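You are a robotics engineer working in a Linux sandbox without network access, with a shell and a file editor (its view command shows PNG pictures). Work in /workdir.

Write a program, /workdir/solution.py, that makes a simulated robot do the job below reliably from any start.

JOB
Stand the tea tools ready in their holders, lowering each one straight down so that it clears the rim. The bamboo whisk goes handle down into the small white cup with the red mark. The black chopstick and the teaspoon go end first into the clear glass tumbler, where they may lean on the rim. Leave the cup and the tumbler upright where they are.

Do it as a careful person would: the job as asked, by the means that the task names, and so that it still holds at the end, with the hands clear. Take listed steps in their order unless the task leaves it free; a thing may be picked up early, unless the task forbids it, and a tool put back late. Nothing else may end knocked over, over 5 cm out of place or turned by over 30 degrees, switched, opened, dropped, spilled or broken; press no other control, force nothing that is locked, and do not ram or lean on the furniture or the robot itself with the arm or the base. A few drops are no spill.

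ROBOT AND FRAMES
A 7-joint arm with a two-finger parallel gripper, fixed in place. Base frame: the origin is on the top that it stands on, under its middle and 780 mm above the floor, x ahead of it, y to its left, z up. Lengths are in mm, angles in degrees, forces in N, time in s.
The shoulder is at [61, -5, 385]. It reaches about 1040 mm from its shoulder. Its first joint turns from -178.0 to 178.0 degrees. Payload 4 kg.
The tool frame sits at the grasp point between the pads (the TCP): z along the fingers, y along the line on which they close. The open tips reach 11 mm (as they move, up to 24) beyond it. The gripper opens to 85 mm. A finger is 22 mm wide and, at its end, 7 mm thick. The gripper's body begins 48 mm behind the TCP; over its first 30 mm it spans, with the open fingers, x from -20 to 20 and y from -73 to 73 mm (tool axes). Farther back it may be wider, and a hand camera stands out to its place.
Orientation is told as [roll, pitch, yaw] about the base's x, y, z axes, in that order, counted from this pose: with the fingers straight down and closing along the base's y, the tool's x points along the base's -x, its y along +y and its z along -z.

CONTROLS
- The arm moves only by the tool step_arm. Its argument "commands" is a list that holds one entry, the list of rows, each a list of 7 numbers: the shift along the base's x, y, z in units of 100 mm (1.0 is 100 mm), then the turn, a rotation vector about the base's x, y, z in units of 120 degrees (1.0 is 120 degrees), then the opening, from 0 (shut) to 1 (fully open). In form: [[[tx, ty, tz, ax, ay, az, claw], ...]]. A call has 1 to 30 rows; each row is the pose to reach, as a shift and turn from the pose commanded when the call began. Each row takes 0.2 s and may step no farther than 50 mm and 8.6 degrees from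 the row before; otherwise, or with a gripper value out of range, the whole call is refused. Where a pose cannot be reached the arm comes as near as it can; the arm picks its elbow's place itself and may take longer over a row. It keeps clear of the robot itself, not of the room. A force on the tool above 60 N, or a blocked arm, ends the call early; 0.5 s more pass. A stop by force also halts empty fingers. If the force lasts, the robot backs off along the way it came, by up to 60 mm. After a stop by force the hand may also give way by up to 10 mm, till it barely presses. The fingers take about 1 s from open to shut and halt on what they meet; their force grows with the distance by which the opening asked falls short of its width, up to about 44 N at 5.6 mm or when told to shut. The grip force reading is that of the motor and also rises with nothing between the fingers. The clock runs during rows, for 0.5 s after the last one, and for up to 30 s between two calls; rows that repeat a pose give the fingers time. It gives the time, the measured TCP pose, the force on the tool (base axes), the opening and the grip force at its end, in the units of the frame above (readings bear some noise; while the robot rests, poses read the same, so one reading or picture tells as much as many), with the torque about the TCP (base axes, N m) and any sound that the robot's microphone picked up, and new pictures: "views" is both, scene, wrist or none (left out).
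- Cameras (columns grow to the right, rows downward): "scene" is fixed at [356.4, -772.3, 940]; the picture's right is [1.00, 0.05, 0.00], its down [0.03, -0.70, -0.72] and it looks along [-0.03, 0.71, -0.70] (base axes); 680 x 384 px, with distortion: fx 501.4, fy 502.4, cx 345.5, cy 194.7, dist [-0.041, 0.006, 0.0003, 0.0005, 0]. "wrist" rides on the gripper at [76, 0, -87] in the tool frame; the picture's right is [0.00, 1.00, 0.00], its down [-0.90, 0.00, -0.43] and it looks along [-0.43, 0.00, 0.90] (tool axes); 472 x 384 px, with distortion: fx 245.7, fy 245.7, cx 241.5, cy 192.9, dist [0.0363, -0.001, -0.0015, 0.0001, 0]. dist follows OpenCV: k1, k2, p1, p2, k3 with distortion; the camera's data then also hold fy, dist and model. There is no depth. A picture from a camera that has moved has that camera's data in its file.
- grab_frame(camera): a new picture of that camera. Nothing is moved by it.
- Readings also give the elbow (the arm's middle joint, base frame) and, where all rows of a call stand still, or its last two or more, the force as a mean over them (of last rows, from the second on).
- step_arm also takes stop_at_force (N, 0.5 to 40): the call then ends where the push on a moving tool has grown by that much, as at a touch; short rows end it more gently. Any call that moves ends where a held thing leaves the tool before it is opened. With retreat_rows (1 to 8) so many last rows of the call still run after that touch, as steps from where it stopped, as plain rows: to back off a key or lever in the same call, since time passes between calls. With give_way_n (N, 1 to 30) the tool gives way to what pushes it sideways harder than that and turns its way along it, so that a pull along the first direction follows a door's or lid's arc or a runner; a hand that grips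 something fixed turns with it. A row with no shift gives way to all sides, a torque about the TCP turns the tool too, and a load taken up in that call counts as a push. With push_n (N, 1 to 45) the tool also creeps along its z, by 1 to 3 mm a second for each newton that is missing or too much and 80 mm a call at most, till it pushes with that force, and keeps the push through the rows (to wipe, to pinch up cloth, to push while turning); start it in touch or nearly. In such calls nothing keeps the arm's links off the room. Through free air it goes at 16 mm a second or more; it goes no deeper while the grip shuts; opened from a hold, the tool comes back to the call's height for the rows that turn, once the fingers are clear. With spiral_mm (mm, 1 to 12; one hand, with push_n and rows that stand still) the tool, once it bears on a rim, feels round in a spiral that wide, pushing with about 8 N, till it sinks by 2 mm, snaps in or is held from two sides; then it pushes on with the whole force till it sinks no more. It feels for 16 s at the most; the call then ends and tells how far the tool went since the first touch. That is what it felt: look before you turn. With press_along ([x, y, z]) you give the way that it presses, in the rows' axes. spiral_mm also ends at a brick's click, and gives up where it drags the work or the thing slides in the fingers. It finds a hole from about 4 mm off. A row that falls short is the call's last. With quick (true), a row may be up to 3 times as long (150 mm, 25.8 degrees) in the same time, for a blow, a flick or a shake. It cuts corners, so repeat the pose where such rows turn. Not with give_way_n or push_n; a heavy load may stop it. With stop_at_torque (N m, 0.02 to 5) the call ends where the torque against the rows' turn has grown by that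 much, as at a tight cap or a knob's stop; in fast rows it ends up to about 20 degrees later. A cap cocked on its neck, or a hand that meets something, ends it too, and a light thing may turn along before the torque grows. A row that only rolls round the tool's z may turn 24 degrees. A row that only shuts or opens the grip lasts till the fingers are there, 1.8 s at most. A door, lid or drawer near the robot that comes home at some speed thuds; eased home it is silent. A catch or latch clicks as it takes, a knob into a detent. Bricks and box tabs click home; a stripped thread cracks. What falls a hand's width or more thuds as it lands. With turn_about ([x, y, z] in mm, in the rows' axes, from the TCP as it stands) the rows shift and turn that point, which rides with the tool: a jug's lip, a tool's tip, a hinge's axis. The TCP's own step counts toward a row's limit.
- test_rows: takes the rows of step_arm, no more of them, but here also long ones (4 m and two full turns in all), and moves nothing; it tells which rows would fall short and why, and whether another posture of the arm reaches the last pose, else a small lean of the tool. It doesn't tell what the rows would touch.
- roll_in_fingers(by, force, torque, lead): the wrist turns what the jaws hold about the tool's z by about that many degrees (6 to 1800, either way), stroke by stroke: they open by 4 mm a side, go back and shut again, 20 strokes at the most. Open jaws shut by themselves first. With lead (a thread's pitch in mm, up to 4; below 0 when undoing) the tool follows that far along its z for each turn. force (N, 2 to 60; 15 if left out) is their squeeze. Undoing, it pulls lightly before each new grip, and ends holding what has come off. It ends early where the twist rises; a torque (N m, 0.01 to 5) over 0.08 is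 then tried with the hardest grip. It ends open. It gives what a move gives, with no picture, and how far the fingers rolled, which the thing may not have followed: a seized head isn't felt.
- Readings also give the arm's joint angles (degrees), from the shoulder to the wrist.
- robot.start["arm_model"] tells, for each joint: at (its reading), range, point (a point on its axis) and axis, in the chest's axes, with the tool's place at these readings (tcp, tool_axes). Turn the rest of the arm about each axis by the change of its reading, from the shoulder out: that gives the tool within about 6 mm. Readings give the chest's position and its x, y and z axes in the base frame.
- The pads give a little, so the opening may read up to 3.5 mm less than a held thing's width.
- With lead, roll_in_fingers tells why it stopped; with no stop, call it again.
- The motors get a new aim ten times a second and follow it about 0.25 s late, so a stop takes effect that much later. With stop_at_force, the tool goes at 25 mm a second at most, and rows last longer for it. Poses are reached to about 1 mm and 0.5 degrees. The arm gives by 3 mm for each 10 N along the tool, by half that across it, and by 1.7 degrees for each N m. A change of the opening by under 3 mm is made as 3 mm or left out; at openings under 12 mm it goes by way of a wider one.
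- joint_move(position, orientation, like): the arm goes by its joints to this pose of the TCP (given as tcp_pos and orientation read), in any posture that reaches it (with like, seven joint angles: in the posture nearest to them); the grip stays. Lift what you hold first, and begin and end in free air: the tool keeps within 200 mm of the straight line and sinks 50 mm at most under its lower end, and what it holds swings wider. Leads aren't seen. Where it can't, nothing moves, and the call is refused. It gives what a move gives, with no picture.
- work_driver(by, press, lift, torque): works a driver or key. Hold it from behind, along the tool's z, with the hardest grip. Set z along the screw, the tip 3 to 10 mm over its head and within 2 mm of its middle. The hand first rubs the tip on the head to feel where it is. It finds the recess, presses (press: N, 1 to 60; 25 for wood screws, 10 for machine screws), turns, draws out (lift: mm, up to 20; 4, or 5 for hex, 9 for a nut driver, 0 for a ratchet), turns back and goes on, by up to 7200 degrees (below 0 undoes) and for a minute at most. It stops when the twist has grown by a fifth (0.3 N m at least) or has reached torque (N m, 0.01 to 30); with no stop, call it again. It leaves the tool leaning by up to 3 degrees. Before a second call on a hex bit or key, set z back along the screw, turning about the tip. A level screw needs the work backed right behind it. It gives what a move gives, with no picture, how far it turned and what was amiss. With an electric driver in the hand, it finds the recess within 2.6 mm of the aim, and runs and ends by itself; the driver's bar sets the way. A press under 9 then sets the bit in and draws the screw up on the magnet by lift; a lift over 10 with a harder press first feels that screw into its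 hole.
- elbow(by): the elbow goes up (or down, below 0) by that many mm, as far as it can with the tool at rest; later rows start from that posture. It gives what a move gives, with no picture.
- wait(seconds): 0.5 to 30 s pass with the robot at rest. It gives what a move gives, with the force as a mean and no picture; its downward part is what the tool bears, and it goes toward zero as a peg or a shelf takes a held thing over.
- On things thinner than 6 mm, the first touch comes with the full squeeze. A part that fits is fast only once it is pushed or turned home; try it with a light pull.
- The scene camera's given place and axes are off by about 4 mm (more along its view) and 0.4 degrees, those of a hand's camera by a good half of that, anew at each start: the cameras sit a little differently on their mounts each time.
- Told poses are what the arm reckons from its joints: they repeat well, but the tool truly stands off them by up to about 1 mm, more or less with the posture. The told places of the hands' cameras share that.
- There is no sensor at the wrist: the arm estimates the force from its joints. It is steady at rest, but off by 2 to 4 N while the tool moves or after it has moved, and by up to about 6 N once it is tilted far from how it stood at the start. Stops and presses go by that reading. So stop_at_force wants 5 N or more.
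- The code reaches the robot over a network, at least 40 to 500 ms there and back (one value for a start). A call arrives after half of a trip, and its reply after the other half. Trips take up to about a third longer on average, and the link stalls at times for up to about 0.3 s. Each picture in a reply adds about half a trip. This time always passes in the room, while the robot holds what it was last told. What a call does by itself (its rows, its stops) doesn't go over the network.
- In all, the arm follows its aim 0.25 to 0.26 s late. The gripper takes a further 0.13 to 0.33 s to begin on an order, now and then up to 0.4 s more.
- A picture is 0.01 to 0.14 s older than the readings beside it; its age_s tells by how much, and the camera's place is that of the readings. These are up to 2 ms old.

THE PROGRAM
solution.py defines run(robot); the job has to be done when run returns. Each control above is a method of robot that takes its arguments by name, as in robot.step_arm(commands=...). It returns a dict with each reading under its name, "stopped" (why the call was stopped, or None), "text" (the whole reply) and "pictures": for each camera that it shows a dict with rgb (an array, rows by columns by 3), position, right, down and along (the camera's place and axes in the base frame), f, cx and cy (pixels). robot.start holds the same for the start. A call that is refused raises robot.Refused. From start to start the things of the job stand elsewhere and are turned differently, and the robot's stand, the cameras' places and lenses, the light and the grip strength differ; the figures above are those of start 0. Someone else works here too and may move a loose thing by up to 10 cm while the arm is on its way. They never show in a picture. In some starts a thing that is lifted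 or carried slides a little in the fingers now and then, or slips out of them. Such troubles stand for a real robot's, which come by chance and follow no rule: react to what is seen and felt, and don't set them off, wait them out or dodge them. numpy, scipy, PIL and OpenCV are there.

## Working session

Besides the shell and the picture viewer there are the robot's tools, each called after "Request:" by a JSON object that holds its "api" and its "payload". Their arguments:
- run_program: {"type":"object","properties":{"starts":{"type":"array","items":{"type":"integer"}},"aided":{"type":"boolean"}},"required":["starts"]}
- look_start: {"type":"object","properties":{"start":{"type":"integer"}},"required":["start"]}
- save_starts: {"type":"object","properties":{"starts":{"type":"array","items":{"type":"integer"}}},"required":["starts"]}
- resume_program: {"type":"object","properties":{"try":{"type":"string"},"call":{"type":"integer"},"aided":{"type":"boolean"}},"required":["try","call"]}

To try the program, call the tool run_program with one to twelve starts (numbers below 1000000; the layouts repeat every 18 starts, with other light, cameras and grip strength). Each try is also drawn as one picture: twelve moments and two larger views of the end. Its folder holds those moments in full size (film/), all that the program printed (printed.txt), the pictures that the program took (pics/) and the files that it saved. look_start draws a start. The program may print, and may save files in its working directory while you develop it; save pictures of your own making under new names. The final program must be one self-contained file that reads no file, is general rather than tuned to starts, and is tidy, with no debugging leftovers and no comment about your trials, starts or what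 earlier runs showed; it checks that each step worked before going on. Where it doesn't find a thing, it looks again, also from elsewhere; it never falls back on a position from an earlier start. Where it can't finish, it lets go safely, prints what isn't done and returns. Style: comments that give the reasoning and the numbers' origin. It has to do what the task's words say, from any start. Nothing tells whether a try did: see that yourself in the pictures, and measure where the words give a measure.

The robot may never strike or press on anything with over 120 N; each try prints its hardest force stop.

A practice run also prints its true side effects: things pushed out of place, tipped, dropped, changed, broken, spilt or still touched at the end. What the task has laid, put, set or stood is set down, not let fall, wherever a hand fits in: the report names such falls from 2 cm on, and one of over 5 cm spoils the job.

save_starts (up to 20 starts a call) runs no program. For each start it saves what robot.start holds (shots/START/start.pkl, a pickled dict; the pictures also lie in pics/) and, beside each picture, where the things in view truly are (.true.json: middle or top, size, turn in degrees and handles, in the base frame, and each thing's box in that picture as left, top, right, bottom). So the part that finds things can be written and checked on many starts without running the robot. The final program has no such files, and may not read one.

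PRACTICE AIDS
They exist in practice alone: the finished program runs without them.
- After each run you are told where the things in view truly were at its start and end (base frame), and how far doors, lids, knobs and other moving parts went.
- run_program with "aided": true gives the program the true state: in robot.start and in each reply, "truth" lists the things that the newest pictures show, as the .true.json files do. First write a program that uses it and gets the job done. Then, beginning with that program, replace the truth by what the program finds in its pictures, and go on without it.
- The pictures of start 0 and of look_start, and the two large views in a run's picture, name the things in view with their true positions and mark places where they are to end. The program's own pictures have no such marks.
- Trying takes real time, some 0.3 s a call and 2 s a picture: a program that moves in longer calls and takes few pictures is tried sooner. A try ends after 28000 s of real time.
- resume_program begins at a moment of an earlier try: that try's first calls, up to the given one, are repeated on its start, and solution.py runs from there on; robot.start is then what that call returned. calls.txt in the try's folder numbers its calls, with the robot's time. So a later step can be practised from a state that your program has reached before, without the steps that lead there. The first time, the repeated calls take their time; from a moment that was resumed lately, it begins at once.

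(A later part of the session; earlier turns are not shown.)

```bash
cd /workdir && cat src/a_head.py src/b_things.py src/c_arm.py
```

```text
"""Stand the whisk in the small cup, then the chopstick and the teaspoon in the tumbler.

The hand camera sweeps the counter, and shapes of known size are matched to its pictures.
Each tool is then handled in a loop of look, plan, move and look again, so a tool that was
shifted, upturned or lost from the fingers is simply found and taken anew.

Lengths are in mm and angles in degrees, in the base frame; the counter is the plane z = 0.
A hand pose is (x, y, z, heading, tilt, lean). The heading is the way that the camera's side of
the hand faces; it is not wrapped, as it also tells how the wrist is wound. The tilt swings the
fingers from straight down toward the heading, and the lean swings them to the left of it.
Most functions take whole arrays of poses or points, so that many options are weighed at once.
"""
import copy
import itertools
from collections import Counter
from contextlib import suppress
from dataclasses import dataclass, replace
from functools import cache, cached_property

import cv2
import numpy as np
from scipy import ndimage, optimize
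from scipy.spatial.transform import Rotation

UP = np.array([0.0, 0.0, 1.0])


# ---------------------------------------------------------------- geometry

def level(heading):
    """The level unit vector at this heading."""
    angle = np.radians(heading)
    return np.stack([np.cos(angle), np.sin(angle), 0 * angle], -1)


def bearing(vector):
    return np.degrees(np.arctan2(vector[..., 1], vector[..., 0]))


def wrap(angle):
    return (angle + 180) % 360 - 180


def norm(vector):
    return np.linalg.norm(vector, axis=-1)


def dot(a, b):
    return np.einsum("...i,...i", a, b)


def unit(vector):
    return vector / norm(vector)[..., None]


def frame(axis):
    """Three axes, as rows, of which the last is this one."""
    side = unit(np.cross(axis, [0.6, 0.5, 0.62]))  # any slant that nothing lies along will do
    return np.stack([side, np.cross(axis, side), axis], -2)


def axes(pose):
    """The hand's x, y and z axes, as columns."""
    angles = pose[..., [3, 5, 4]] * [1, 1, -1]
    turn = Rotation.from_euler("ZXY", angles.reshape(-1, 3), degrees=True)
    return turn.as_matrix().reshape(*angles.shape, 3) * [1, -1, -1]


def turn_between(old, new):
    """The rotation vector that takes the old axes to the new ones."""
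    return Rotation.from_matrix(new @ old.swapaxes(-1, -2)).as_rotvec(degrees=True)


def shifted(pose, shift):
    return pose + np.concatenate([shift, 0 * shift], -1)


def raised(pose, by):
    return shifted(pose, np.multiply.outer(by, UP))


def way(*poses):
    """The poses in a row; arrays of poses give as many ways."""
    return np.stack(np.broadcast_arrays(*poses), -2)


def subdivide(ways, shift, turn):
    """The ways, without their first pose, in steps of at most this shift and turn."""
    poses, steps = np.moveaxis(ways, -2, 0), []
    for a, b in zip(poses, poses[1:]):
        count = max(norm((b - a)[..., :3]).max() / shift, abs(b - a)[..., 3:].sum(-1).max() / turn, 1)
        steps.extend(np.linspace(a, b, int(np.ceil(count)) + 1)[1:])
    return way(*steps)


def rods(*rows):
    """Balls (x, y, z, radius) that fill rods (start, end, radius) and their mirror images in y."""
    balls = np.vstack([np.linspace((*a, r), (*b, r), int(norm(np.subtract(b, a)) / (r + 4)) + 2) for a, b, r in rows])
    return np.unique(np.vstack([balls, balls * [1, -1, 1, 1]]), axis=0)


def carried(points, poses):
    """Where points that are set out in the hand's axes come to be at each of the poses."""
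    return poses[..., None, :3] + points[:, :3] @ axes(poses).swapaxes(-1, -2)


# ---------------------------------------------------------------- the things

# Outlines as (distance from the foot, radius), measured on the things. The foot of a tool is
# the end that should go down: the whisk's handle, the chopstick's tip, the spoon's bowl.
OUTLINES = {
    "whisk": ((0, 10.5), (52, 11), (75, 23), (95, 29), (108, 26)),
    "chopstick": ((0, 1.8), (115, 2.8), (230, 3.5)),
    "teaspoon": ((0, 2), (6, 9), (15, 13.5), (25, 14.5), (36, 12), (47, 3), (70, 3), (132, 4.7), (140, 3)),
    "cup": ((0, 24), (45, 26)),
    "tumbler": ((0, 35), (92, 40)),
    "cup stack": ((0, 32), (105, 49), (198, 49)),
    "mixing bowl": ((0, 70), (50, 112), (98, 135)),
    "tea bowl": ((0, 40), (25, 60), (59, 62)),
    "dish": ((0, 25), (25, 42)),
}
CROWN = 95  # from the whisk's foot to where it is widest
HOLDERS = {"whisk": "cup", "chopstick": "tumbler", "teaspoon": "tumbler"}  # the job, in its order
FLOORS = {"cup": 5.0, "tumbler": 12.0}  # height of a holder's inner floor
WALL = 2.5  # thickness of a holder's wall
RESTING = {"chopstick": 3.0, "teaspoon": 6.0}  # height of the axis of a tool that lies
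# (distance from the foot, height) that the pads must get under to hold a tool that lies; a spoon arches.
WAISTS = {"chopstick": OUTLINES["chopstick"], "teaspoon": ((55, 9.5), (128, 0))}
FAR = 75  # distances beyond this are of no interest


@cache
def distance_table(name):
    """Distances to a thing by (along its axis + FAR, out from its axis); holders are hollow."""
    outline = np.array(OUTLINES[name])
    along, out = np.mgrid[-FAR:outline[-1, 0] + FAR, :outline[:, 1].max() + FAR]
    depth = np.interp(along, *outline.T, left=-1, right=-1) - out
    return ndimage.distance_transform_edt((depth < 0) | ((depth > WALL) & (along > FLOORS.get(name, np.inf))))


@dataclass(frozen=True, eq=False)
class Thing:
    """A thing's place: its foot and the unit vector from there to its other end."""

    name: str
    foot: np.ndarray
    axis: np.ndarray
    flipped: bool = False  # the other end counts as the foot

    @property
    def length(self):
        return OUTLINES[self.name][-1][0]

    @property
    def middle(self):
        return self.at(self.length / 2)

    @property
    def plumb(self):
        """On either end: a whisk topples from 14 degrees on, so one that leans less will settle upright."""
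        return abs(self.axis[2]) > np.cos(np.radians(13))

    def at(self, along):
        return self.foot + np.multiply.outer(along, self.axis)

    def radius(self, along):
        return np.interp(self.length - along if self.flipped else along, *np.transpose(OUTLINES[self.name]))

    def beside(self, points):
        """How far the points are from an upright vessel, seen from above."""
        return norm((points - self.foot)[..., :2]) - self.radius(self.length)

    def stands_in(self, holder):
        """Whether a tool is as the job wants it: a stick on either end, the whisk upright on its handle."""
        if self.name == "whisk":  # its crown is at most 11 off the cup's axis; leaning on the rim, at least 26
            return self.axis[2] > 0 and norm((self.at(CROWN) - holder.foot)[:2]) < 19
        return abs(self.axis[2]) > 0.6 and holder.beside(self.at(0 if self.axis[2] > 0 else self.length)) < 5

    def hull(self, margin):
        """Rings of points round the thing, this far out from it."""
        rings = [level(np.arange(0, 360, 15)) * (radius + margin) + along * UP for along, radius in OUTLINES[self.name]]
        return self.foot + np.vstack(rings) @ frame(self.axis)

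    def other_way(self):
        return Thing(self.name, self.at(self.length), -self.axis, not self.flipped)

    def distance(self, points):
        if self.flipped:
            return self.other_way().distance(points)
        table, offset = distance_table(self.name), points - self.foot
        along = offset @ self.axis
        out = np.sqrt(abs(dot(offset, offset) - along ** 2))
        return table[np.clip(along + FAR + 0.5, 0, len(table) - 1).astype(int),
                     np.minimum(out + 0.5, table.shape[1] - 1).astype(int)]


def lying_whisk(middle, heading):
    """A whisk on its side, crown toward the heading: it rests on its handle's end and its crown."""
    slope = np.arctan((29 - 10.5) / CROWN)
    axis = np.cos(slope) * level(heading) + np.sin(slope) * UP
    return Thing("whisk", np.r_[(middle - 54 * axis)[:2], 10.5], axis)


# ---------------------------------------------------------------- the arm

OPEN = 85.0
CLEAR_Z = 240.0  # over the tallest things: the cup stack, and the chopstick once it is in the tumbler
WRIST = 310.0  # from the TCP back to the wrist's middle, by the arm model


class Setback(Exception):
    """A step did not work out; the caller looks again and makes a new attempt."""


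def finger_reach(width):
    """How far the tips stand beyond the TCP: they swing on links of 57, from 11 (open) to 24."""
    return min(24.0, np.sqrt(57.2 ** 2 - (width / 2 - 5) ** 2) - 32)


@cache
def hand_balls(width):
    """The hand at this opening, measured in side views of it."""
    pad, tip = width / 2, finger_reach(width)
    knuckle = (9, min(54 + 0.17 * width, 60), -64 - 0.3 * width)
    return rods(
        *[((x, pad + 3, tip - 3), (x, pad + 3, tip - 34), 4) for x in (-8, 8)],  # pads
        ((0, pad + 6, tip - 10), (0, pad + 6, tip - 42), 7),  # their backs
        *[((x, pad + 24, tip - 51), (x, *knuckle[1:]), 8) for x in (-9, 9)],  # outer links
        *[((x, pad + 6, tip - 46), (x, 13, -77), 8) for x in (-12, 12)],  # inner links
        ((0, 8, -68), (0, 22, -88), 20),  # palm
        *[((x, 0, -115), (x, y, -115), 12) for x, y in ((-20, 20), (0, 28), (20, 20))],  # the body's edge
        ((0, 0, -142), (0, 0, -260), 41),  # body
        ((0, 0, -285), (0, 0, -WRIST - 25), 50),  # wrist
        ((-43, 0, -97), (-43, 0, -112), 17),  # plug
        ((82, 0, -102), (82, 0, -102), 20),  # hand camera
        ((45, 0, -122), (62, 0, -113), 8),  # its strut
        *[((x, 10, -156), (x, 32, -156), 17) for x in (48, 66)])  # the arm's own camera housing


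def lowest(pose):
    """The height of the hand's lowest point, whatever its opening."""
    balls = np.vstack([hand_balls(0), hand_balls(OPEN)])
    return (carried(balls, pose)[..., 2] - balls[:, 3]).min(-1)


def overhead(pose):
    """The pose over this one at which the hand can travel over all things."""
    return raised(pose, np.maximum(CLEAR_Z - lowest(pose), 0))


class Kinematics:
    """Foretells the joint angles along ways: the arm moves its joints as little as it can."""

    def __init__(self, start):
        self.model = {key: np.array(value, float) for key, value in start["arm_model"].items()}
        self.chest = np.array(start["chest position"]), np.array(start["chest axes"]).T
        self.shoulder = self.forward(self.model["at"][None])[2][0, 1]

    def forward(self, joints):
        """For rows of joint angles: the TCP, the tool's axes, and each joint's point and axis."""
        model, shift = self.model, self.chest[0]
        turn = np.tile(self.chest[1], (len(joints), 1, 1))
        points, spins = [], []
        for point, axis, angles in zip(model["point"], model["axis"], (joints - model["at"]).T):
            points.append(turn @ point + shift)
            spins.append(turn @ axis)
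            turn = turn @ Rotation.from_rotvec(np.outer(angles, axis), degrees=True).as_matrix()
            shift = points[-1] - turn @ point
        return turn @ model["tcp"] + shift, turn @ model["tool_axes"].T, np.stack(points, 1), np.stack(spins, 1)

    def follow(self, joints, ways):
        """The joints at each way's end, and the least room to a joint's end along it."""
        joints, room = np.tile(joints, (len(ways), 1)), np.full(len(ways), np.inf)
        low, high = self.model["range"].T
        for poses in np.moveaxis(subdivide(ways, 60, 20), 1, 0):
            aim = axes(poses)
            for _ in range(2):
                tcp, tool, points, spins = self.forward(joints)
                effect = np.concatenate([np.cross(spins, tcp[:, None] - points) / 1000, spins], 2)
                error = np.c_[(poses[:, :3] - tcp) / 1000, np.radians(turn_between(tool, aim))]
                step = effect @ np.linalg.solve(effect.swapaxes(1, 2) @ effect + 1e-6 * np.eye(6), error[..., None])
                joints += np.degrees(step[..., 0])
            # A straight elbow is where the reach ends, so it counts as an end 10 degrees early.
            room = np.c_[room, joints - low, high - joints, joints[:, 3] - 12].min(1)
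            # No good either: a step that does not settle, or an elbow that comes down to the things.
            room[(abs(step).max((1, 2)) > 0.14) | (points[:, 3, 2] < CLEAR_Z + 125)] = -1
        return joints, room


class Arm:
    """Moves the hand through poses, and keeps track of the pose last commanded."""

    def __init__(self, robot):
        self.robot = robot
        self.kinematics = Kinematics(robot.start)
        self.reading = robot.start
        self.width = min(self.reading["opening"], OPEN)
        self.trail = []  # the poses passed since the fingers last moved
        # With the last joint at zero, the camera's side of the hand faces away from the shoulder.
        self.adopt_reading(self.outward(self.measured[0]) + self.joints[6])

    @property
    def joints(self):
        return np.array(self.reading["joint angles"], float)

    @property
    def measured(self):
        """The TCP and the tool's axes as last read."""
        turn = Rotation.from_euler("xyz", self.reading["orientation"], degrees=True)
        return np.array(self.reading["tcp_pos"]), turn.as_matrix() * [-1, 1, -1]

    @property
    def holding(self):
        """Whether something keeps the fingers from the opening that was asked."""
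        return self.reading["opening"] > self.width + 1

    def outward(self, point):
        return bearing(point[..., :3] - self.kinematics.shoulder)

    def windings(self, poses):
        """(index, whole turns to add) for each way to wind the wrist to one of these poses.

        The last joint turns 175 either way, and the elbow adds a little to that.
        """
        turns = 360 * np.arange(-2, 3)
        index, which = np.nonzero(abs((poses[:, 3] - self.outward(poses))[:, None] + turns) < 195)
        return index, np.outer(turns[which], [0, 0, 0, 1, 0, 0])

    def adopt_reading(self, about):
        """After a stop, rows count from where the arm stands; about is a heading near to it."""
        tcp, tool = self.measured
        heading, lean, tilt = Rotation.from_matrix(tool * [1, -1, -1]).as_euler("ZXY", degrees=True)
        self.pose = np.r_[tcp, about + wrap(heading - about), -tilt, lean]

    def rows(self, poses):
        shift, turn = poses[:, :3] - self.pose[:3], turn_between(axes(self.pose), axes(poses))
        return [np.c_[shift / 100, turn / 120, np.full(len(poses), self.width / OPEN)].tolist()]

    def move(self, *poses, speed=200.0, feel=None):
        """Go through the poses at this speed (mm/s). With feel (N), tell whether a touch ended it."""
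        steps = subdivide(way(self.pose, *poses), speed * 0.2, min(8.0, speed / 15))
        options = {"stop_at_force": feel} if feel else {}
        # 20 rows of 8 degrees stay under the half turn at which a rotation vector wraps.
        for part in np.split(steps, range(20, len(steps), 20)):
            rows = self.rows(part)
            if not feel and "would fall short" in self.robot.test_rows(commands=rows):
                raise Setback("the way is out of reach")
            self.reading = self.robot.step_arm(commands=rows, **options)
            tcp, tool = self.measured
            astray = norm(tcp - part[-1, :3]) > 5 or norm(turn_between(tool, axes(part[-1]))) > 3
            if self.reading["stopped"] or astray or "out of reach" in self.reading["text"]:
                self.adopt_reading(part[len(part) // 2, 3])
                self.trail.extend(part[:abs(part - self.pose).sum(1).argmin()])
                if feel and "force" in str(self.reading["stopped"]):
                    return True
                raise Setback(f"the move ended early ({self.reading['stopped'] or 'out of reach'})")
            self.pose = part[-1]
            self.trail.extend(part)
        return False

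    def grip(self, width):
        if width != self.width:
            self.width, self.trail = width, [self.pose]
            self.reading = self.robot.step_arm(commands=self.rows(way(*[self.pose] * 3)))

    def crossings(self, goals):
        """Ways up and over the things to above the goals, with their last joints and their room.

        Where the straight way strains a joint, the hand does its turning at half reach instead.
        """
        start, goals, shoulder = overhead(self.pose), overhead(goals), self.kinematics.shoulder
        options = []
        for pull in (0, 1):
            inner = [shifted(pose, pull * (shoulder + 480 * level(self.outward(pose)) - pose[..., :3]) * [1, 1, 0])
                     for pose in (start, goals)]
            ways = way(self.pose, start, *inner, goals)
            options.append((ways, *self.kinematics.follow(self.joints, ways)))
        better = (options[0][2] < 8) & (options[1][2] > options[0][2])
        for straight, pulled in zip(*options):
            straight[better] = pulled[better]
        return options[0]

    def travel(self, goal):
        """Go to above the goal. If something stops the hand, it draws back to where it was free."""
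        _, start, *onward = self.crossings(goal[None])[0][0]
        try:
            self.move(start, *onward)
        except Setback:
            self.move(start)
            raise

    def raise_elbow(self):
        """The elbow drifts sideways as the hand turns; on top it leaves the joints most room."""
        if abs(self.joints[2]) > 15:
            self.reading = self.robot.elbow(by=300)
```

```bash
cd /workdir && cat src/d_plan.py
```

```text
# ---------------------------------------------------------------- planning

LEAST_GAP, GOOD_GAP = 3.0, 20.0  # things are placed to about 3, so a smaller gap may be none
LEAST_ROOM, GOOD_ROOM = 2.0, 15.0  # degrees left to a joint's end


def penalty(value, least, good):
    """Nothing from good on, 10 at least, and ruled out below that."""
    return np.where(value < least, np.inf, 10 * (np.maximum(good - value, 0) / (good - least)) ** 2)


def gaps(balls, ways, things):
    """For each way, the least gap between the things and balls that ride along it."""
    centres = carried(balls, ways).reshape(-1, 3)
    distance = np.full(len(centres), float(FAR))
    x, y, z = centres.T.astype(np.float32, order="C")
    for thing in things:
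        ends, wide = thing.at([0, thing.length]), FAR + max(radius for _, radius in OUTLINES[thing.name])
        low, high = ends.min(0) - wide, ends.max(0) + [wide, wide, FAR]
        near = np.flatnonzero((x > low[0]) & (x < high[0]) & (y > low[1]) & (y < high[1]) & (z < high[2]))
        distance[near] = np.minimum(distance[near], thing.distance(centres[near]))
    return (distance.reshape(*ways.shape[:-1], -1) - balls[:, 3]).min((-1, -2))


def column(poses, height):
    """The ways straight up from the poses."""
    return raised(poses[..., None, :], np.linspace(0, height, int(height / 25) + 2))


@dataclass(frozen=True)
class Grasp:
    """How a tool sits in the hand.

    A held tool has a pose like the hand's, with its foot in the place of the TCP and the way from
    its top to its foot in the place of the fingers: tilt 0 is upright, 90 is lying foot ahead.
    """

    thing: Thing
    along: float  # from the foot to where the hand's axis crosses the tool's
    depth: float  # how far beyond the TCP that crossing is
    bend: float  # the hand's tilt less the tool's
    skew: float = 0.0  # the hand's lean less the tool's

    @property
    def kind(self):
        return self.thing.flipped, round(self.bend), self.skew

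    @property
    def width(self):
        return 2 * self.thing.radius(self.along)

    @property
    def spread(self):
        """The opening for coming and going: it leaves 8 a side, twice what the camera may be off."""
        return 2 * round(self.width / 2) + 16

    @cached_property
    def balls(self):
        along = np.arange(2, self.thing.length, 7)
        radii = self.thing.radius(along)
        thick = np.minimum(radii, 5 if self.thing.name == "teaspoon" else along + 4)  # a spoon is flat
        return rods(*[((0, 0, -s), (0, r - t, -s), t) for s, r, t in zip(along, radii, thick)])

    @cached_property
    def fan(self):
        """The room that the tool takes up if it slides round in the fingers, by up to 16 degrees."""
        turns, pivot = Rotation.from_euler("y", [[-16], [-8], [0], [8], [16]], degrees=True), -self.along * UP
        return np.vstack([np.c_[turn.apply(self.balls[:, :3] - pivot) + pivot, self.balls[:, 3]] for turn in turns])

    def hand(self, pose):
        hand = pose + [0, 0, 0, 0, self.bend, self.skew]
        return shifted(hand, -self.along * axes(pose)[..., 2] - self.depth * axes(hand)[..., 2])

    def held(self, hand):
        """Where the tool is with the hand at this pose."""
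        pose = hand - [0, 0, 0, 0, self.bend, self.skew]
        thing = replace(self.thing, foot=(pose + hand - self.hand(pose))[:3], axis=-axes(pose)[:, 2])
        return thing.other_way() if thing.flipped else thing

    def leaving(self, hand):
        """The hand's way out from this pose: backward off a stick, and then up."""
        back = shifted(hand, -axes(hand)[..., 2] * (0 if self.thing.name == "whisk" else 40))
        return way(hand, back, overhead(back))


def resting_pose(thing, heading, lean=0.0):
    """A tool's pose where it rests, seen by a hand of about this heading."""
    if not thing.plumb:
        heading += wrap(2 * (bearing(thing.axis) - heading)) / 2
    return np.r_[thing.foot, heading, np.degrees(np.arctan2(-thing.axis @ level(heading), thing.axis[2])), lean]


def stick_grasps(thing):
    """(cost, grasp, the tool's pose) for the chopstick or the spoon.

    The hand has to swing by a right angle, so it takes the tool tilted 30 degrees one way and
    ends 60 the other way. It takes it well up from the foot, to stay over the tumbler's rim, and
    with the lowest corner of the pads on the counter. Either end may go first. The camera sees
    best from the foot's side, and a lean, which lifts one pad, is only for tight spots.
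    """
    best, least = (136, 100) if thing.name == "chopstick" else (92, 68)
    for tool, extra in ((thing, 0), (thing.other_way(), 1 if thing.name == "chopstick" else 6)):
        for along, tilt, side in itertools.product(range(least, best + 37, 12), range(0, 60, 10), (1, -1)):
            if max(tool.radius(along + np.array([-13, 13]))) > 6:
                continue  # the spoon's bowl gives no hold
            angle = np.radians(tilt)
            depth = finger_reach(0) - (RESTING[thing.name] - 11 * np.sin(angle)) / np.cos(angle)
            grasp = Grasp(tool, along, depth, side * (tilt - 90))
            cost = extra + ((along - best) / 25) ** 2 + ((tilt - 25) / 18) ** 2 + 3 * (side < 0)
            corner = tool.at(along + (10 * side if tilt else 10))
            waist = np.interp(norm(corner - thing.foot), *np.transpose(WAISTS[thing.name]))
            for lean in (0, -5, 5, -10, 10, -15, 15):
                # Leaning, the hand rests on the outer edge of one open finger, 21 from the other pad when shut.
                bite = penalty(waist - 21 * abs(np.sin(np.radians(lean))), 0.5, 4)
                yield cost + bite + abs(lean) / 1.5, grasp, resting_pose(tool, bearing(-side * tool.axis), lean)


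def whisk_grasps(whisk):
    """(cost, grasp, the tool's pose) for the whisk.

    The handle has to go into the cup, so the whisk is held by its crown, where that is widest and
    round enough to be taken aslant. One that stands on its crown is taken by the handle instead,
    to be laid down first.
    """
    if whisk.plumb and whisk.axis[2] > 0:
        for tilt, lean in itertools.product(range(-30, 50, 10), (0, -9, 9, -17, 17)):
            grasp = Grasp(whisk, CROWN, 5.0, tilt, lean)
            for heading in range(0, 360, 20):
                yield (tilt / 25) ** 2 + (lean / 8) ** 2, grasp, resting_pose(whisk, heading)
    elif whisk.plumb:
        tool = whisk.other_way()
        for tilt, heading in itertools.product((-45, -55, -65, -75), range(0, 360, 15)):
            yield ((tilt + 55) / 15) ** 2, Grasp(tool, 80.0, 12.0, tilt), resting_pose(tool, heading)
    else:
        for side, tilt in itertools.product((1, -1), range(0, 60, 10)):
            pose = resting_pose(whisk, bearing(-side * whisk.axis))
            yield ((tilt - 35) / 20) ** 2 + (side < 0), Grasp(whisk, CROWN, 6.0, side * tilt - pose[4]), pose


@dataclass(frozen=True, eq=False)
class Plan:
    """The tool's poses: it is carried along route, sinks to down, leans to final and is let go."""

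    cost: float
    grasp: Grasp
    route: np.ndarray
    down: np.ndarray
    final: np.ndarray


class Planner:
    """Chooses a grasp, a way and a place that the arm reaches and that keep off all else."""

    def __init__(self, arm, scene, tool, holder):
        self.arm, self.scene, self.tool, self.holder = arm, scene, tool, holder
        self.others = [thing for thing in scene.things() if thing.name not in (tool.name, holder.name)]
        self.things = [*self.others, holder]
        self.places = cache(self.places)

    def hand_cost(self, ways, width):
        """The cost of the hand's nearness to things along the ways, and of its first pose's reach."""
        first, balls = ways[..., 0, :], hand_balls(width)
        body = balls[balls[:, 2] < -25]
        # Flat things such as gloves, up to 16 high, are not mapped: all behind the fingers stays over that.
        over = carried(body, first)[..., 2] - body[:, 3] - 16 * (body[:, 2] < -80)
        gap = np.minimum(gaps(balls, ways, self.things), over.min(-1))
        wrist = first[..., :3] - WRIST * axes(first)[..., 2]
        # The room beyond the work is not mapped, so the wrist should not swing out into it.
        spare = np.maximum(norm(first[..., :2]), 600) + 60 - norm(wrist[..., :2])
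        # The two long links, 420 and 315, put the wrist 250 to 730 from the shoulder.
        reach = 240 - abs(norm(wrist - self.arm.kinematics.shoulder) - 490)
        return penalty(gap, LEAST_GAP, GOOD_GAP) + penalty(spare, 0, 50) + penalty(reach, 0, 10)

    def winding_cost(self, hands):
        return ((hands[..., 3] - self.arm.outward(hands)) / 150) ** 2

    def picks(self):
        """(cost, grasp, the tool's pose) for each grasp that the hand can come down to."""
        options = (whisk_grasps if self.tool.name == "whisk" else stick_grasps)(self.tool)
        for grasp, group in itertools.groupby(options, lambda option: option[1]):
            costs, _, starts = map(np.array, zip(*group))
            hands = grasp.hand(starts)
            costs = costs + self.hand_cost(column(hands, 180), grasp.spread)
            for i, turns in zip(*self.arm.windings(hands)):
                if np.isfinite(costs[i]):
                    yield costs[i] + self.winding_cost(hands[i] + turns), grasp, starts[i] + turns

    def in_cup(self):
        return np.zeros(24), np.array([(*self.holder.at(FLOORS["cup"]), h, 0, 0) for h in range(0, 360, 15)])

    def in_tumbler(self, grasp):
        """For each heading, the spots where the tool sinks farthest from the wall and what is in it."""
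        floor = self.holder.at(FLOORS["tumbler"])
        shifts = [(0, 0), *itertools.product((9, 17), range(0, 360, 45))]
        downs = np.array([[(*floor + out * level(h + turn), h, 0, 0) for out, turn in shifts]
                          for h in range(0, 360, 15)])
        sinking = raised(downs[..., None, :], np.arange(20, 100, 12))
        costs = (penalty(gaps(grasp.balls, sinking, [self.holder]), 4, 18)
                 + penalty(gaps(grasp.balls, sinking, self.others), -4, 10))
        rows, best = np.arange(len(downs))[:, None], np.argsort(costs, 1, kind="stable")[:, :2]
        return costs[rows, best].ravel(), downs[rows, best].reshape(-1, 6)

    def on_counter(self, grasp):
        """Free spots for a whisk that has to be gripped anew: lying if it is held by the handle."""
        downs = []
        for spot, heading in itertools.product(self.scene.free_spots(self.things, self.tool.middle), range(0, 360, 30)):
            whisk = lying_whisk(spot, heading).other_way() if grasp.thing.flipped else Thing("whisk", spot, UP)
            downs.append(resting_pose(whisk, heading))
        downs = np.array(downs)
        return 8 + penalty(gaps(grasp.balls, downs[:, None], self.things), 10, 60), downs

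    def places(self, grasp):
        """The costs and the tool's poses of the places that leave the hand room."""
        if self.tool.name != "whisk":
            costs, downs = self.in_tumbler(grasp)
        elif grasp.thing.flipped:
            costs, downs = self.on_counter(grasp)
        elif self.tool.plumb:
            costs, downs = self.in_cup()
        else:
            costs, downs = map(np.concatenate, zip(self.in_cup(), self.on_counter(grasp)))
        hands = grasp.hand(downs)
        costs = costs + self.hand_cost(column(hands, 100), grasp.spread)
        index, turns = self.arm.windings(hands)
        return costs[index] + self.winding_cost(hands[index] + turns), downs[index] + turns

    def route(self, grasp, start, down, joints):
        """(cost, the tool's poses, the joints at down): low and over the counter, in case it slips."""
        above = raised(down, self.holder.length + 24 - FLOORS[self.holder.name])
        extra, swerve = np.array(list(itertools.product((0, 20, 55, 100, 165), range(-180, 181, 60)))).T
        first, last = raised(start, above[2] - start[2] + extra), raised(above, extra)
        middle = shifted((first + last) / 2, np.outer(swerve, level(bearing(down - start) + 90)))
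        across = subdivide(way(first, middle, last), 25, 12)
        centres = carried(np.array([[0, 0, -self.tool.length / 2]]), across)[..., 0, :]
        routes = way(start, first, *np.moveaxis(across, 1, 0), above)
        joints, room = self.arm.kinematics.follow(joints, grasp.hand(subdivide(way(
            start, start, first, middle, last, down), 60, 20)))
        gap = np.minimum(gaps(grasp.fan, across, self.things),
                         gaps(hand_balls(grasp.spread), grasp.hand(across), self.things))
        costs = (extra / 30 + abs(swerve) / 90 + 10 * np.mean(~self.scene.on_counter(centres), 1)
                 + penalty(gap, LEAST_GAP + 8, GOOD_GAP) + penalty(room, LEAST_ROOM, GOOD_ROOM))
        best = costs.argmin()
        return costs[best], routes[best], joints[best]

    def leanings(self, grasp, down):
        """(cost, the tool's pose) for ways to lean it in the tumbler, so that it does not topple there.

        A tool comes to rest with its foot at the wall and its stem on the rim across from it. The
        hand takes it most of that way and stops short of both, so as not to push the light glass.
        The chopstick is best turned toward or from the arm and away from the spoon: the hand has to
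        come from the side with the spoon, and then the spoon's flat faces it.
        """
        holder, floor = self.holder, FLOORS["tumbler"]
        yield (6.0 if self.tool.name == "chopstick" else 2.0), down  # the spoon's middle would sink by just 10
        foot_room = holder.radius(floor) - WALL - grasp.thing.radius(15) - 6
        rim_room = holder.radius(holder.length) - WALL - 6
        for toward, share in itertools.product(range(0, 360, 30), (1, 0.5, 0)):
            foot = down[:3] + share * (holder.at(floor) - foot_room * level(toward) - down[:3])
            axis = unit(holder.at(holder.length) + rim_room * level(toward) - foot)
            angles = -np.arcsin(axis @ level(down[3])), np.arctan2(-axis @ level(down[3] + 90), axis[2])
            cost = 1 - share
            if self.tool.name == "chopstick":
                spoon = next((thing for thing in self.others if thing.name == "teaspoon"), holder)
                cost += 3 * (1 - share) + 3 * (level(toward) @ level(self.arm.outward(foot) + 90)) ** 2
                cost += penalty(norm((foot + 200 * axis - spoon.middle)[:2]), 0, 160)
            yield cost, np.r_[foot, down[3], np.degrees(angles)]

    def release(self, grasp, down, joints):
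        """(cost, the tool's pose) for letting go, with a clear way out."""
        options = self.leanings(grasp, down) if self.holder.name == "tumbler" else [(0.0, down)]
        costs, finals = map(np.array, zip(*options))
        leaning, out = subdivide(way(down, finals), 8, 8), grasp.leaving(grasp.hand(finals))
        hands = np.concatenate([grasp.hand(leaning), subdivide(out, 25, 20)], 1)
        _, room = self.arm.kinematics.follow(joints, np.concatenate([hands[:, :1], out], 1))
        costs = (costs + penalty(gaps(hand_balls(grasp.spread), hands, self.things), LEAST_GAP, GOOD_GAP) / 2
                 + penalty(gaps(grasp.balls, leaning, self.others), -4, 4) + penalty(room, LEAST_ROOM, GOOD_ROOM))
        return costs.min(), finals[costs.argmin()]

    def delivery(self, cost, grasp, start, joints):
        """Plans for the two most promising places, for a tool that is held at start."""
        costs, downs = self.places(grasp)
        costs, downs = costs[np.isfinite(costs)], downs[np.isfinite(costs)]
        height = self.holder.length
        ways = subdivide(way(start, start, raised(start, height), raised(downs, height), downs), 60, 20)
        _, room = self.arm.kinematics.follow(joints, grasp.hand(ways))
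        costs = costs + abs(downs[:, 3] - start[3]) / 120
        for i in np.argsort(costs + penalty(room, -1, GOOD_ROOM) * 3)[:2]:
            route_cost, route, there = self.route(grasp, start, downs[i], joints)
            if np.isfinite(route_cost):
                release_cost, final = self.release(grasp, downs[i], there)
                yield Plan(cost + costs[i] + route_cost + release_cost, grasp, route, downs[i], final)

    def plan(self, tried):
        """The best plan for the whole move. Kinds of grasp that were tried before cost more, so as not to fail alike.

        Grasps are worked out in full only in the order of their promise, and till no better one is in sight.
        """
        picks = [(cost + 3 * tried[grasp.kind], grasp, start) for cost, grasp, start in self.picks()]
        picks = [(cost + self.places(grasp)[0].min(), cost, grasp, start) for cost, grasp, start in picks]
        picks = sorted((pick for pick in picks if np.isfinite(pick[0])), key=lambda pick: pick[0])[:300]
        best, weighed = Plan(np.inf, *[None] * 4), Counter()
        if picks:
            hands = np.array([grasp.hand(start) for _, _, grasp, start in picks])
            ways = np.concatenate([self.arm.crossings(hands)[0], hands[:, None]], 1)
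            joints, room = self.arm.kinematics.follow(self.arm.joints, ways)
            strain = penalty(room, LEAST_ROOM, GOOD_ROOM)
            promise = strain + [pick[0] for pick in picks]
            for i in np.argsort(promise):
                if promise[i] >= best.cost - 3 or weighed.total() >= (6 if best.grasp else 40):
                    break
                _, cost, grasp, start = picks[i]
                kind = grasp.kind, start[3] // 180
                if weighed[kind] < (1 if best.grasp else 2):
                    weighed[kind] += 1
                    plans = self.delivery(cost + strain[i], grasp, start, joints[i])
                    best = min([best, *plans], key=lambda plan: plan.cost)
        if not best.grasp:
            raise Setback("there is no clear way to take it to its place")
        return best
```

```bash
cd /workdir && cat src/e_see.py
```

```text
# ---------------------------------------------------------------- pictures

def blur(image, sigma):
    return cv2.GaussianBlur(np.float32(image), (0, 0), sigma)


def ramp(value, low, high):
    return np.clip((value - low) / (high - low), 0, 1)


class View:
    """A picture, which tells what it shows at any point in space."""

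    def __init__(self, picture):
        self.picture = picture
        self.eye = np.array(picture["position"], float)
        self.axes = np.array([picture[key] for key in ("right", "down", "along")], float).T
        self.rgb = np.float32(picture["rgb"])
        self.open = np.ones(self.rgb.shape[:2], np.float32)

    def without(self, bodies):
        """The same view with these convex bodies blanked out; each is given by points on it."""
        view = copy.copy(self)
        view.open = self.open.copy()
        for body in bodies:
            cv2.fillConvexPoly(view.open, cv2.convexHull(np.int32(self.pixels(body).round())), 0)
        return view

    def remount(self, error):
        """Allow for a camera that sits off its told place by this shift and turn, in its own axes."""
        self.eye = self.eye + self.axes @ error[:3]
        self.axes = self.axes @ Rotation.from_rotvec(error[3:], degrees=True).as_matrix()

    def pixels(self, points):
        x, y, z = np.moveaxis(np.float32(points - self.eye) @ np.float32(self.axes), -1, 0)
        x, y = (np.clip(side / np.maximum(z, 1), -1.5, 1.5) for side in (x, y))
        k1, k2, p1, p2, k3 = map(float, self.picture["dist"])
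        r2 = x * x + y * y
        scale = 1 + r2 * (k1 + r2 * (k2 + r2 * k3)) + 2 * (p1 * y + p2 * x)
        return np.stack([(x * scale + p2 * r2) * self.picture["f"] + self.picture["cx"],
                         (y * scale + p1 * r2) * self.picture["fy"] + self.picture["cy"]], -1, dtype=np.float32)

    def sample(self, image, points):
        """The image at the points, and how well they are seen: not blanked out, and not too far."""
        pixels = self.pixels(points)
        seen = cv2.remap(self.open, pixels, None, cv2.INTER_LINEAR)
        pixel_size = norm(points - self.eye) / self.picture["f"]
        values = cv2.remap(image, pixels, None, cv2.INTER_LINEAR, borderMode=cv2.BORDER_REPLICATE)
        return values, seen * ramp(pixel_size, 2.9, 1.5)

    @cached_property
    def tints(self):
        """Green against red and blue against green, which shadows leave alone.

        They are about (0, 0) on the counter's wood, (0.2, 0.1) on bamboo and (0.45, 0.5) on grey or white.
        """
        red, green, blue = np.moveaxis(np.log(blur(self.rgb, 0.8) + 6), -1, 0)
        wood = (red - blue > 0.8) & (red - green > 0.3) & (self.rgb[..., 0] > 90)
        return [tint - (np.median(tint[wood]) if wood.mean() > 0.02 else usual)
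                for tint, usual in ((green - red, -0.46), (blue - green, -0.68))]

    @property
    def hue(self):
        return self.tints[0]

    @cached_property
    def cues(self):
        """Maps from 0 to 1 of what is: narrow and dark, narrow and not wood, bamboo, finely hatched."""
        size = int(42 * self.picture["f"] / max(self.eye[2], 100)) | 1  # wider than the spoon's bowl
        window = np.ones((size, size), np.uint8)
        light = self.rgb[..., :2].mean(-1)
        dark = cv2.morphologyEx(np.log(blur(self.rgb[..., 0], 0.7) + 10), cv2.MORPH_BLACKHAT, window)
        foreign = self.hue - cv2.morphologyEx(blur(self.hue, 2), cv2.MORPH_OPEN, window)
        grain = blur(abs(light - cv2.medianBlur(light, 5)), 0.8)
        noise = np.median(grain)
        return np.float32(np.dstack([
            ramp(dark, 0.1, 0.9), ramp(foreign, 0.08, 0.35),
            ramp(self.hue, 0, 0.2) * ramp(self.hue, 0.55, 0.4) * ramp(self.tints[1], 0.38, 0.27),
            blur(ramp(grain, 1.6 * noise, 3 * noise + 0.02 * light + 0.3), 1)]))


def counter_grid(centre, span, step):
    """Points on the counter, up to span from the centre in x (rows) and y (columns)."""
    x, y = np.mgrid[-span:span + 1:step, -span:span + 1:step]
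    return np.dstack([x + centre[0], y + centre[1], 0 * x])


def spacing(grid):
    return grid[1, 0, 0] - grid[0, 0, 0]


def averaged(samples):
    """The mean of (values, weights) over views. It is pulled toward 0 where they see little."""
    total, weight = 0, 0.25
    for values, seen in samples:
        total, weight = total + values * seen, weight + seen
    return total / weight


def mount_error(views, grid):
    """The shift and turn of the hand camera at which the views agree best on marks in the wood."""
    def flattened(view):
        light, seen = view.sample(np.log(view.rgb[..., 1] + 10), grid)
        wood = blur((abs(view.sample(view.hue, grid)[0]) < 0.15) & (seen > 0.15), 5) > 0.8
        return view, np.uint8(128 + 127 * np.tanh(8 * (blur(light, 0.8) - blur(light, 4)))), wood

    def effect(view, points):
        """How the points seem to move on the counter with each of the error's six numbers."""
        sight = (points - view.eye)[:, None]
        moves = np.concatenate([view.axes.T + 0 * sight, np.cross(np.radians(view.axes.T), sight)], 1)
        return (moves - sight * moves[..., 2:] / sight[..., 2:])[..., :2]

    effects, misses = [np.zeros((6, 2))], [np.zeros(2)]
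    for (one, flat, wood), (other, other_flat, other_wood) in itertools.combinations(map(flattened, views), 2):
        marks = cv2.goodFeaturesToTrack(flat, 40, 0.01, 8, mask=np.uint8(wood & other_wood), blockSize=7)
        if marks is not None:
            found, good, _ = cv2.calcOpticalFlowPyrLK(flat, other_flat, marks, None, winSize=(17, 17), maxLevel=1)
            columns, rows = marks[good > 0].astype(int).T
            effects.extend(effect(one, grid[rows, columns]) - effect(other, grid[rows, columns]))
            misses.extend((found - marks)[good > 0][:, ::-1] * spacing(grid))
    effects, misses, error = np.array(effects), np.array(misses), np.zeros(6)
    prior = np.diag(10 / np.repeat([2.5, 0.25], 3) ** 2)  # the error's told size, with the weight of 10 marks
    for tolerance in np.geomspace(8, 0.8, 15):  # glints and shadows wander, and drop out as this narrows
        trust = 1 / (1 + (norm(error @ effects - misses) / tolerance) ** 2) ** 2
        error = np.linalg.solve(np.einsum("n,nik,njk", trust, effects, effects) + prior,
                                np.einsum("n,nik,nk", trust, effects, misses))
    return error


# ---------------------------------------------------------------- finding round things

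def rim_scores(views, name, grid):
    """For each grid point, the share of a rim about it that the views show as an edge.

    The views are laid on the plane at the rim's height, where they agree on the rim alone. An
    edge's direction is kept as a complex number of twice its angle, so that its sign is left out.
    """
    (height, radius), step = OUTLINES[name][-1], spacing(grid)
    field, weight = 0, 0
    for view in views:
        rgb, seen = view.sample(blur(view.rgb, 0.4 * step), grid + height * UP)
        dx, dy = np.gradient(blur(np.log(rgb + 25), 0.6), axis=(0, 1))
        edges = ((dx + 1j * dy) ** 2).sum(-1)
        field = field + seen * edges / (blur(abs(edges), 1.5) + (0.03 * step) ** 2)
        weight = weight + seen
    offsets = counter_grid((0, 0), step * int(1.2 * radius / step), step) @ [1, 1j, 0]
    ring = np.exp(-((abs(offsets) - radius + 1) / (1 + radius / 40)) ** 2)
    turned = ring * np.exp(2j * np.angle(offsets))
    real, imaginary, weight = (cv2.filter2D(np.float32(image), -1, kernel / ring.sum(), borderType=cv2.BORDER_CONSTANT)
                               for image, kernel in ((field.real, turned.real), (field.imag, turned.imag), (weight, ring)))
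    return (real + imaginary) / (weight + 0.4)


def rim_fits(views, name, grid, others):
    """(score, thing) for the places that look most like its rim, best first, and clear of the others."""
    scores, radius = rim_scores(views, name, grid), OUTLINES[name][-1][1]
    smooth = blur(scores, 2 / spacing(grid))  # a rim has two edges, which gives the score a flat top
    for other in others:
        smooth[other.beside(grid) < 0.6 * radius] = 0
    while True:
        best = np.unravel_index(smooth.argmax(), smooth.shape)
        yield scores[best], Thing(name, grid[best], UP)
        smooth[norm(grid - grid[best]) < 1.8 * radius] = 0


# ---------------------------------------------------------------- finding the tools

# How much each of a view's cues tells of a tool.
LOOKS = {"whisk": (0.3, 0, 0.3, 0.4), "chopstick": (0.75, 0.25, 0, 0), "teaspoon": (0.45, 0.35, 0, 0.2)}


def signs(views, name, points):
    """How much the views show of the tool's cues at the points."""
    return averaged(view.sample(view.cues @ np.float32(LOOKS[name]), points) for view in views)


def stick_scores(views, name, feet, directions, margin):
    """How well a stick stands out from what is on both sides of it, and ends where it should."""
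    model = Thing(name, 0 * UP, UP)
    along = np.arange(-26, model.length + 30, 4)
    radius, within = model.radius(along), (along > 0) & (along < model.length)
    inner = np.clip(radius - margin, 0, 7)  # the edge of a spoon's bowl may mirror the wood
    centres = feet[:, None] + along[:, None] * directions[:, None]
    samples = []
    for view in views:
        side, image = unit(np.cross(directions[:, None], centres - view.eye)), view.cues @ np.float32(LOOKS[name])
        (left, right, far_left, far_right), seen = zip(*(
            view.sample(image, centres + side * sign * out[:, None])
            for out in (inner, radius + margin) for sign in (1, -1)))
        samples.append((np.minimum(left - far_left, right - far_right), np.min(seen, 0)))
    # Thick parts count more, which tells a chopstick's ends apart.
    weight = np.minimum(radius, 6) * np.minimum(sum(seen for _, seen in samples) + 0.15, 1)
    parts = np.transpose([along < 46, along > 46] if name == "teaspoon" else [np.isfinite(along)])
    scores = (averaged(samples) * weight * np.where(within, 1, -1)) @ parts / ((weight * within) @ parts)
    return (scores.mean(1) + scores.min(1)) / 2  # a spoon needs both its bowl and its handle


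@cache
def whisk_skin():
    """Points on the whisk and their normals, with z along its axis from the foot."""
    model = Thing("whisk", 0 * UP, UP)
    along = np.linspace(0, model.length, 14)
    radius, slope = model.radius(along), (model.radius(along + 2) - model.radius(along - 2)) / 4
    radius[[0, -1]] *= 0.7  # the first and last rings lie on the end faces
    slope[[0, -1]] = 99, -99
    outward = level(np.arange(0, 360, 30) + 15 * np.arange(14)[:, None])
    points = outward * radius[:, None, None] + along[:, None, None] * UP
    return points.reshape(-1, 3), unit(outward - slope[:, None, None] * UP).reshape(-1, 3)


def whisk_scores(views, feet, directions, margin):
    """How well a bamboo handle and a hatched crown show, in outline and within, with a black band between."""
    points, normals = whisk_skin()
    parts = np.eye(2)[(points[:, 2] > 54).astype(int)]
    looks = parts @ [(0, 0, 0.4, 0), (0, 0, 0.4, 0.7)]
    frames, around = frame(directions), level(np.arange(0, 360, 20))
    inner, outer, band = (feet[:, None] + probes @ frames for probes in (
        points - margin * normals, points + margin * normals, 13 * around + 55 * UP))
    outlines, fills, bands = [], [], []
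    for view in views:
        (inside, seen), (outside, seen_too) = view.sample(view.cues, inner), view.sample(view.cues, outer)
        # The outline is where the skin is seen edge on. An end face is so all over, and counts less.
        edge_on = np.exp(-(dot(unit(inner - view.eye), normals @ frames) / 0.25) ** 2) * (1 - 0.75 * normals[:, 2] ** 2)
        shown = edge_on * seen * seen_too + 1e-6
        outlines.append(((dot(inside - outside, looks) * shown) @ parts / (shown @ parts),
                         shown @ parts / (edge_on @ parts + 0.1)))
        fills.append(((dot(inside[..., 2:], parts) * seen) @ parts / (seen @ parts + 1e-6), seen @ parts / parts.sum(0)))
        cues, seen = view.sample(view.cues, band)
        facing = ramp(dot(unit(view.eye - band), around @ frames), -0.6, 0)
        bands.append((dot(cues[..., 0], facing) / facing.sum(1), seen.min(1)))
    return 2 * averaged(outlines).sum(1) * averaged(fills).mean(1) * averaged(bands)


def fit_scores(views, name, feet, directions, margin=2.5):
    """From 0 to 1 for each place of a tool; the views are probed this far on both sides of its outline."""
    if name == "whisk":
        return whisk_scores(views, feet, directions, margin)
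    return stick_scores(views, name, feet, directions, margin)


def refined(views, tool, free):
    """(score, tool) at the best fit nearby. Its lower end stays at its height; if it is free, the other need not."""
    random = np.random.default_rng(0)
    for size in 4 * 0.75 ** np.arange(9):
        shifts, slides, turns = random.normal(0, size, (3, 40, 3)) * (np.arange(40) > 0)[:, None]
        shifts += slides[:, :1] * tool.axis * tool.length / 60  # a long thing is least sure along itself
        directions = Rotation.from_rotvec(turns * (1 if free else UP) * 2 / tool.length).apply(tool.axis)
        shifts[:, 2] = (abs(directions[:, 2]) - abs(tool.axis[2])) * tool.length / 2
        feet = tool.middle + shifts - directions * tool.length / 2
        scores = fit_scores(views, tool.name, feet, directions)
        tool = Thing(tool.name, feet[scores.argmax()], directions[scores.argmax()])
    return scores.max(), tool


def resting_ways(name):
    """The ways for a tool to rest on the counter with its middle over the origin, in groups."""
    if name == "whisk":
        return [[Thing(name, 0 * UP, UP)], [Thing(name, 108 * UP, -UP)],
                [lying_whisk(0 * UP, heading) for heading in range(0, 360, 15)]]
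    half = OUTLINES[name][-1][0] / 2
    lies = [(RESTING[name], 0)] + [(2, 0.12)] * (name == "teaspoon")  # on its face, a spoon sticks its handle up
    return [[Thing(name, height * UP - half * level(heading), unit(level(heading) + slope * UP))
             for heading in np.arange(0, 360, 250 / half)] for height, slope in lies]


def places_on_counter(views, name, grid, allowed):
    """Groups of (feet, directions) to try: each way to rest, about the points that show the tool's cues."""
    for group in resting_ways(name):
        shown = signs(views, name, grid + group[0].middle) * allowed
        # A crest either way keeps a line's whole length, but only the middle of a blot.
        shown *= (shown == ndimage.maximum_filter(shown, (1, 5))) | (shown == ndimage.maximum_filter(shown, (5, 1)))
        spots = grid.reshape(-1, 3)[np.argsort(-shown, axis=None)[:500]]
        feet, directions = np.array([(tool.foot, tool.axis) for tool in group]).swapaxes(0, 1)
        yield (spots[:, None] + feet).reshape(-1, 3), np.tile(directions, (len(spots), 1))


def places_in_holder(name, holder):
    """(feet, directions) to try: from the holder's floor through its mouth, and for a stick either way up."""
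    def rings(height, shares):
        reach = holder.radius(height) - WALL - OUTLINES[name][0][1]
        return np.vstack([holder.at(height) + share * reach * level(np.arange(0, 360, 300 / (share * reach + 0.5)))
                          for share in shares])

    mouths = rings(holder.length, (0, 0.4, 0.9) if name == "whisk" else (0.95,))  # a stick cannot stand free
    feet, mouths = np.array(list(itertools.product(rings(FLOORS[holder.name], (0, 0.4, 0.7, 1)), mouths))).swapaxes(0, 1)
    directions = unit(mouths - feet)
    if name == "whisk":
        return feet, directions
    return np.vstack([feet, feet + OUTLINES[name][-1][0] * directions]), np.vstack([directions, -directions])


def best_fits(views, name, feet, directions, vessels, free):
    """(score, tool) for the best few of these places that lie apart and in no vessel, each fitted closely."""
    cores = feet[:, None] + OUTLINES[name][-1][0] * np.linspace(0.05, 0.95, 12)[:, None] * directions[:, None]
    batches = np.array_split(cores, len(cores) // 20000 + 1)  # OpenCV's limit on rows
    promise = np.concatenate([signs(views, name, batch).mean(1) for batch in batches])
    for vessel in vessels:
        promise[(norm((cores - vessel.foot)[..., :2]) < vessel.radius(cores[..., 2]) - 4).any(1)] = -1
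    keep = np.argsort(-promise)[:np.clip(np.sum(promise >= 0), 1, 1000)]
    feet, directions = feet[keep], directions[keep]
    scores = fit_scores(views, name, feet, directions, margin=4)
    for _ in range(4):
        best = scores.argmax()
        yield refined(views, Thing(name, feet[best], directions[best]), free)
        scores[(norm(feet - feet[best]) < 30) & (directions @ directions[best] > 0.95)] = -np.inf
```

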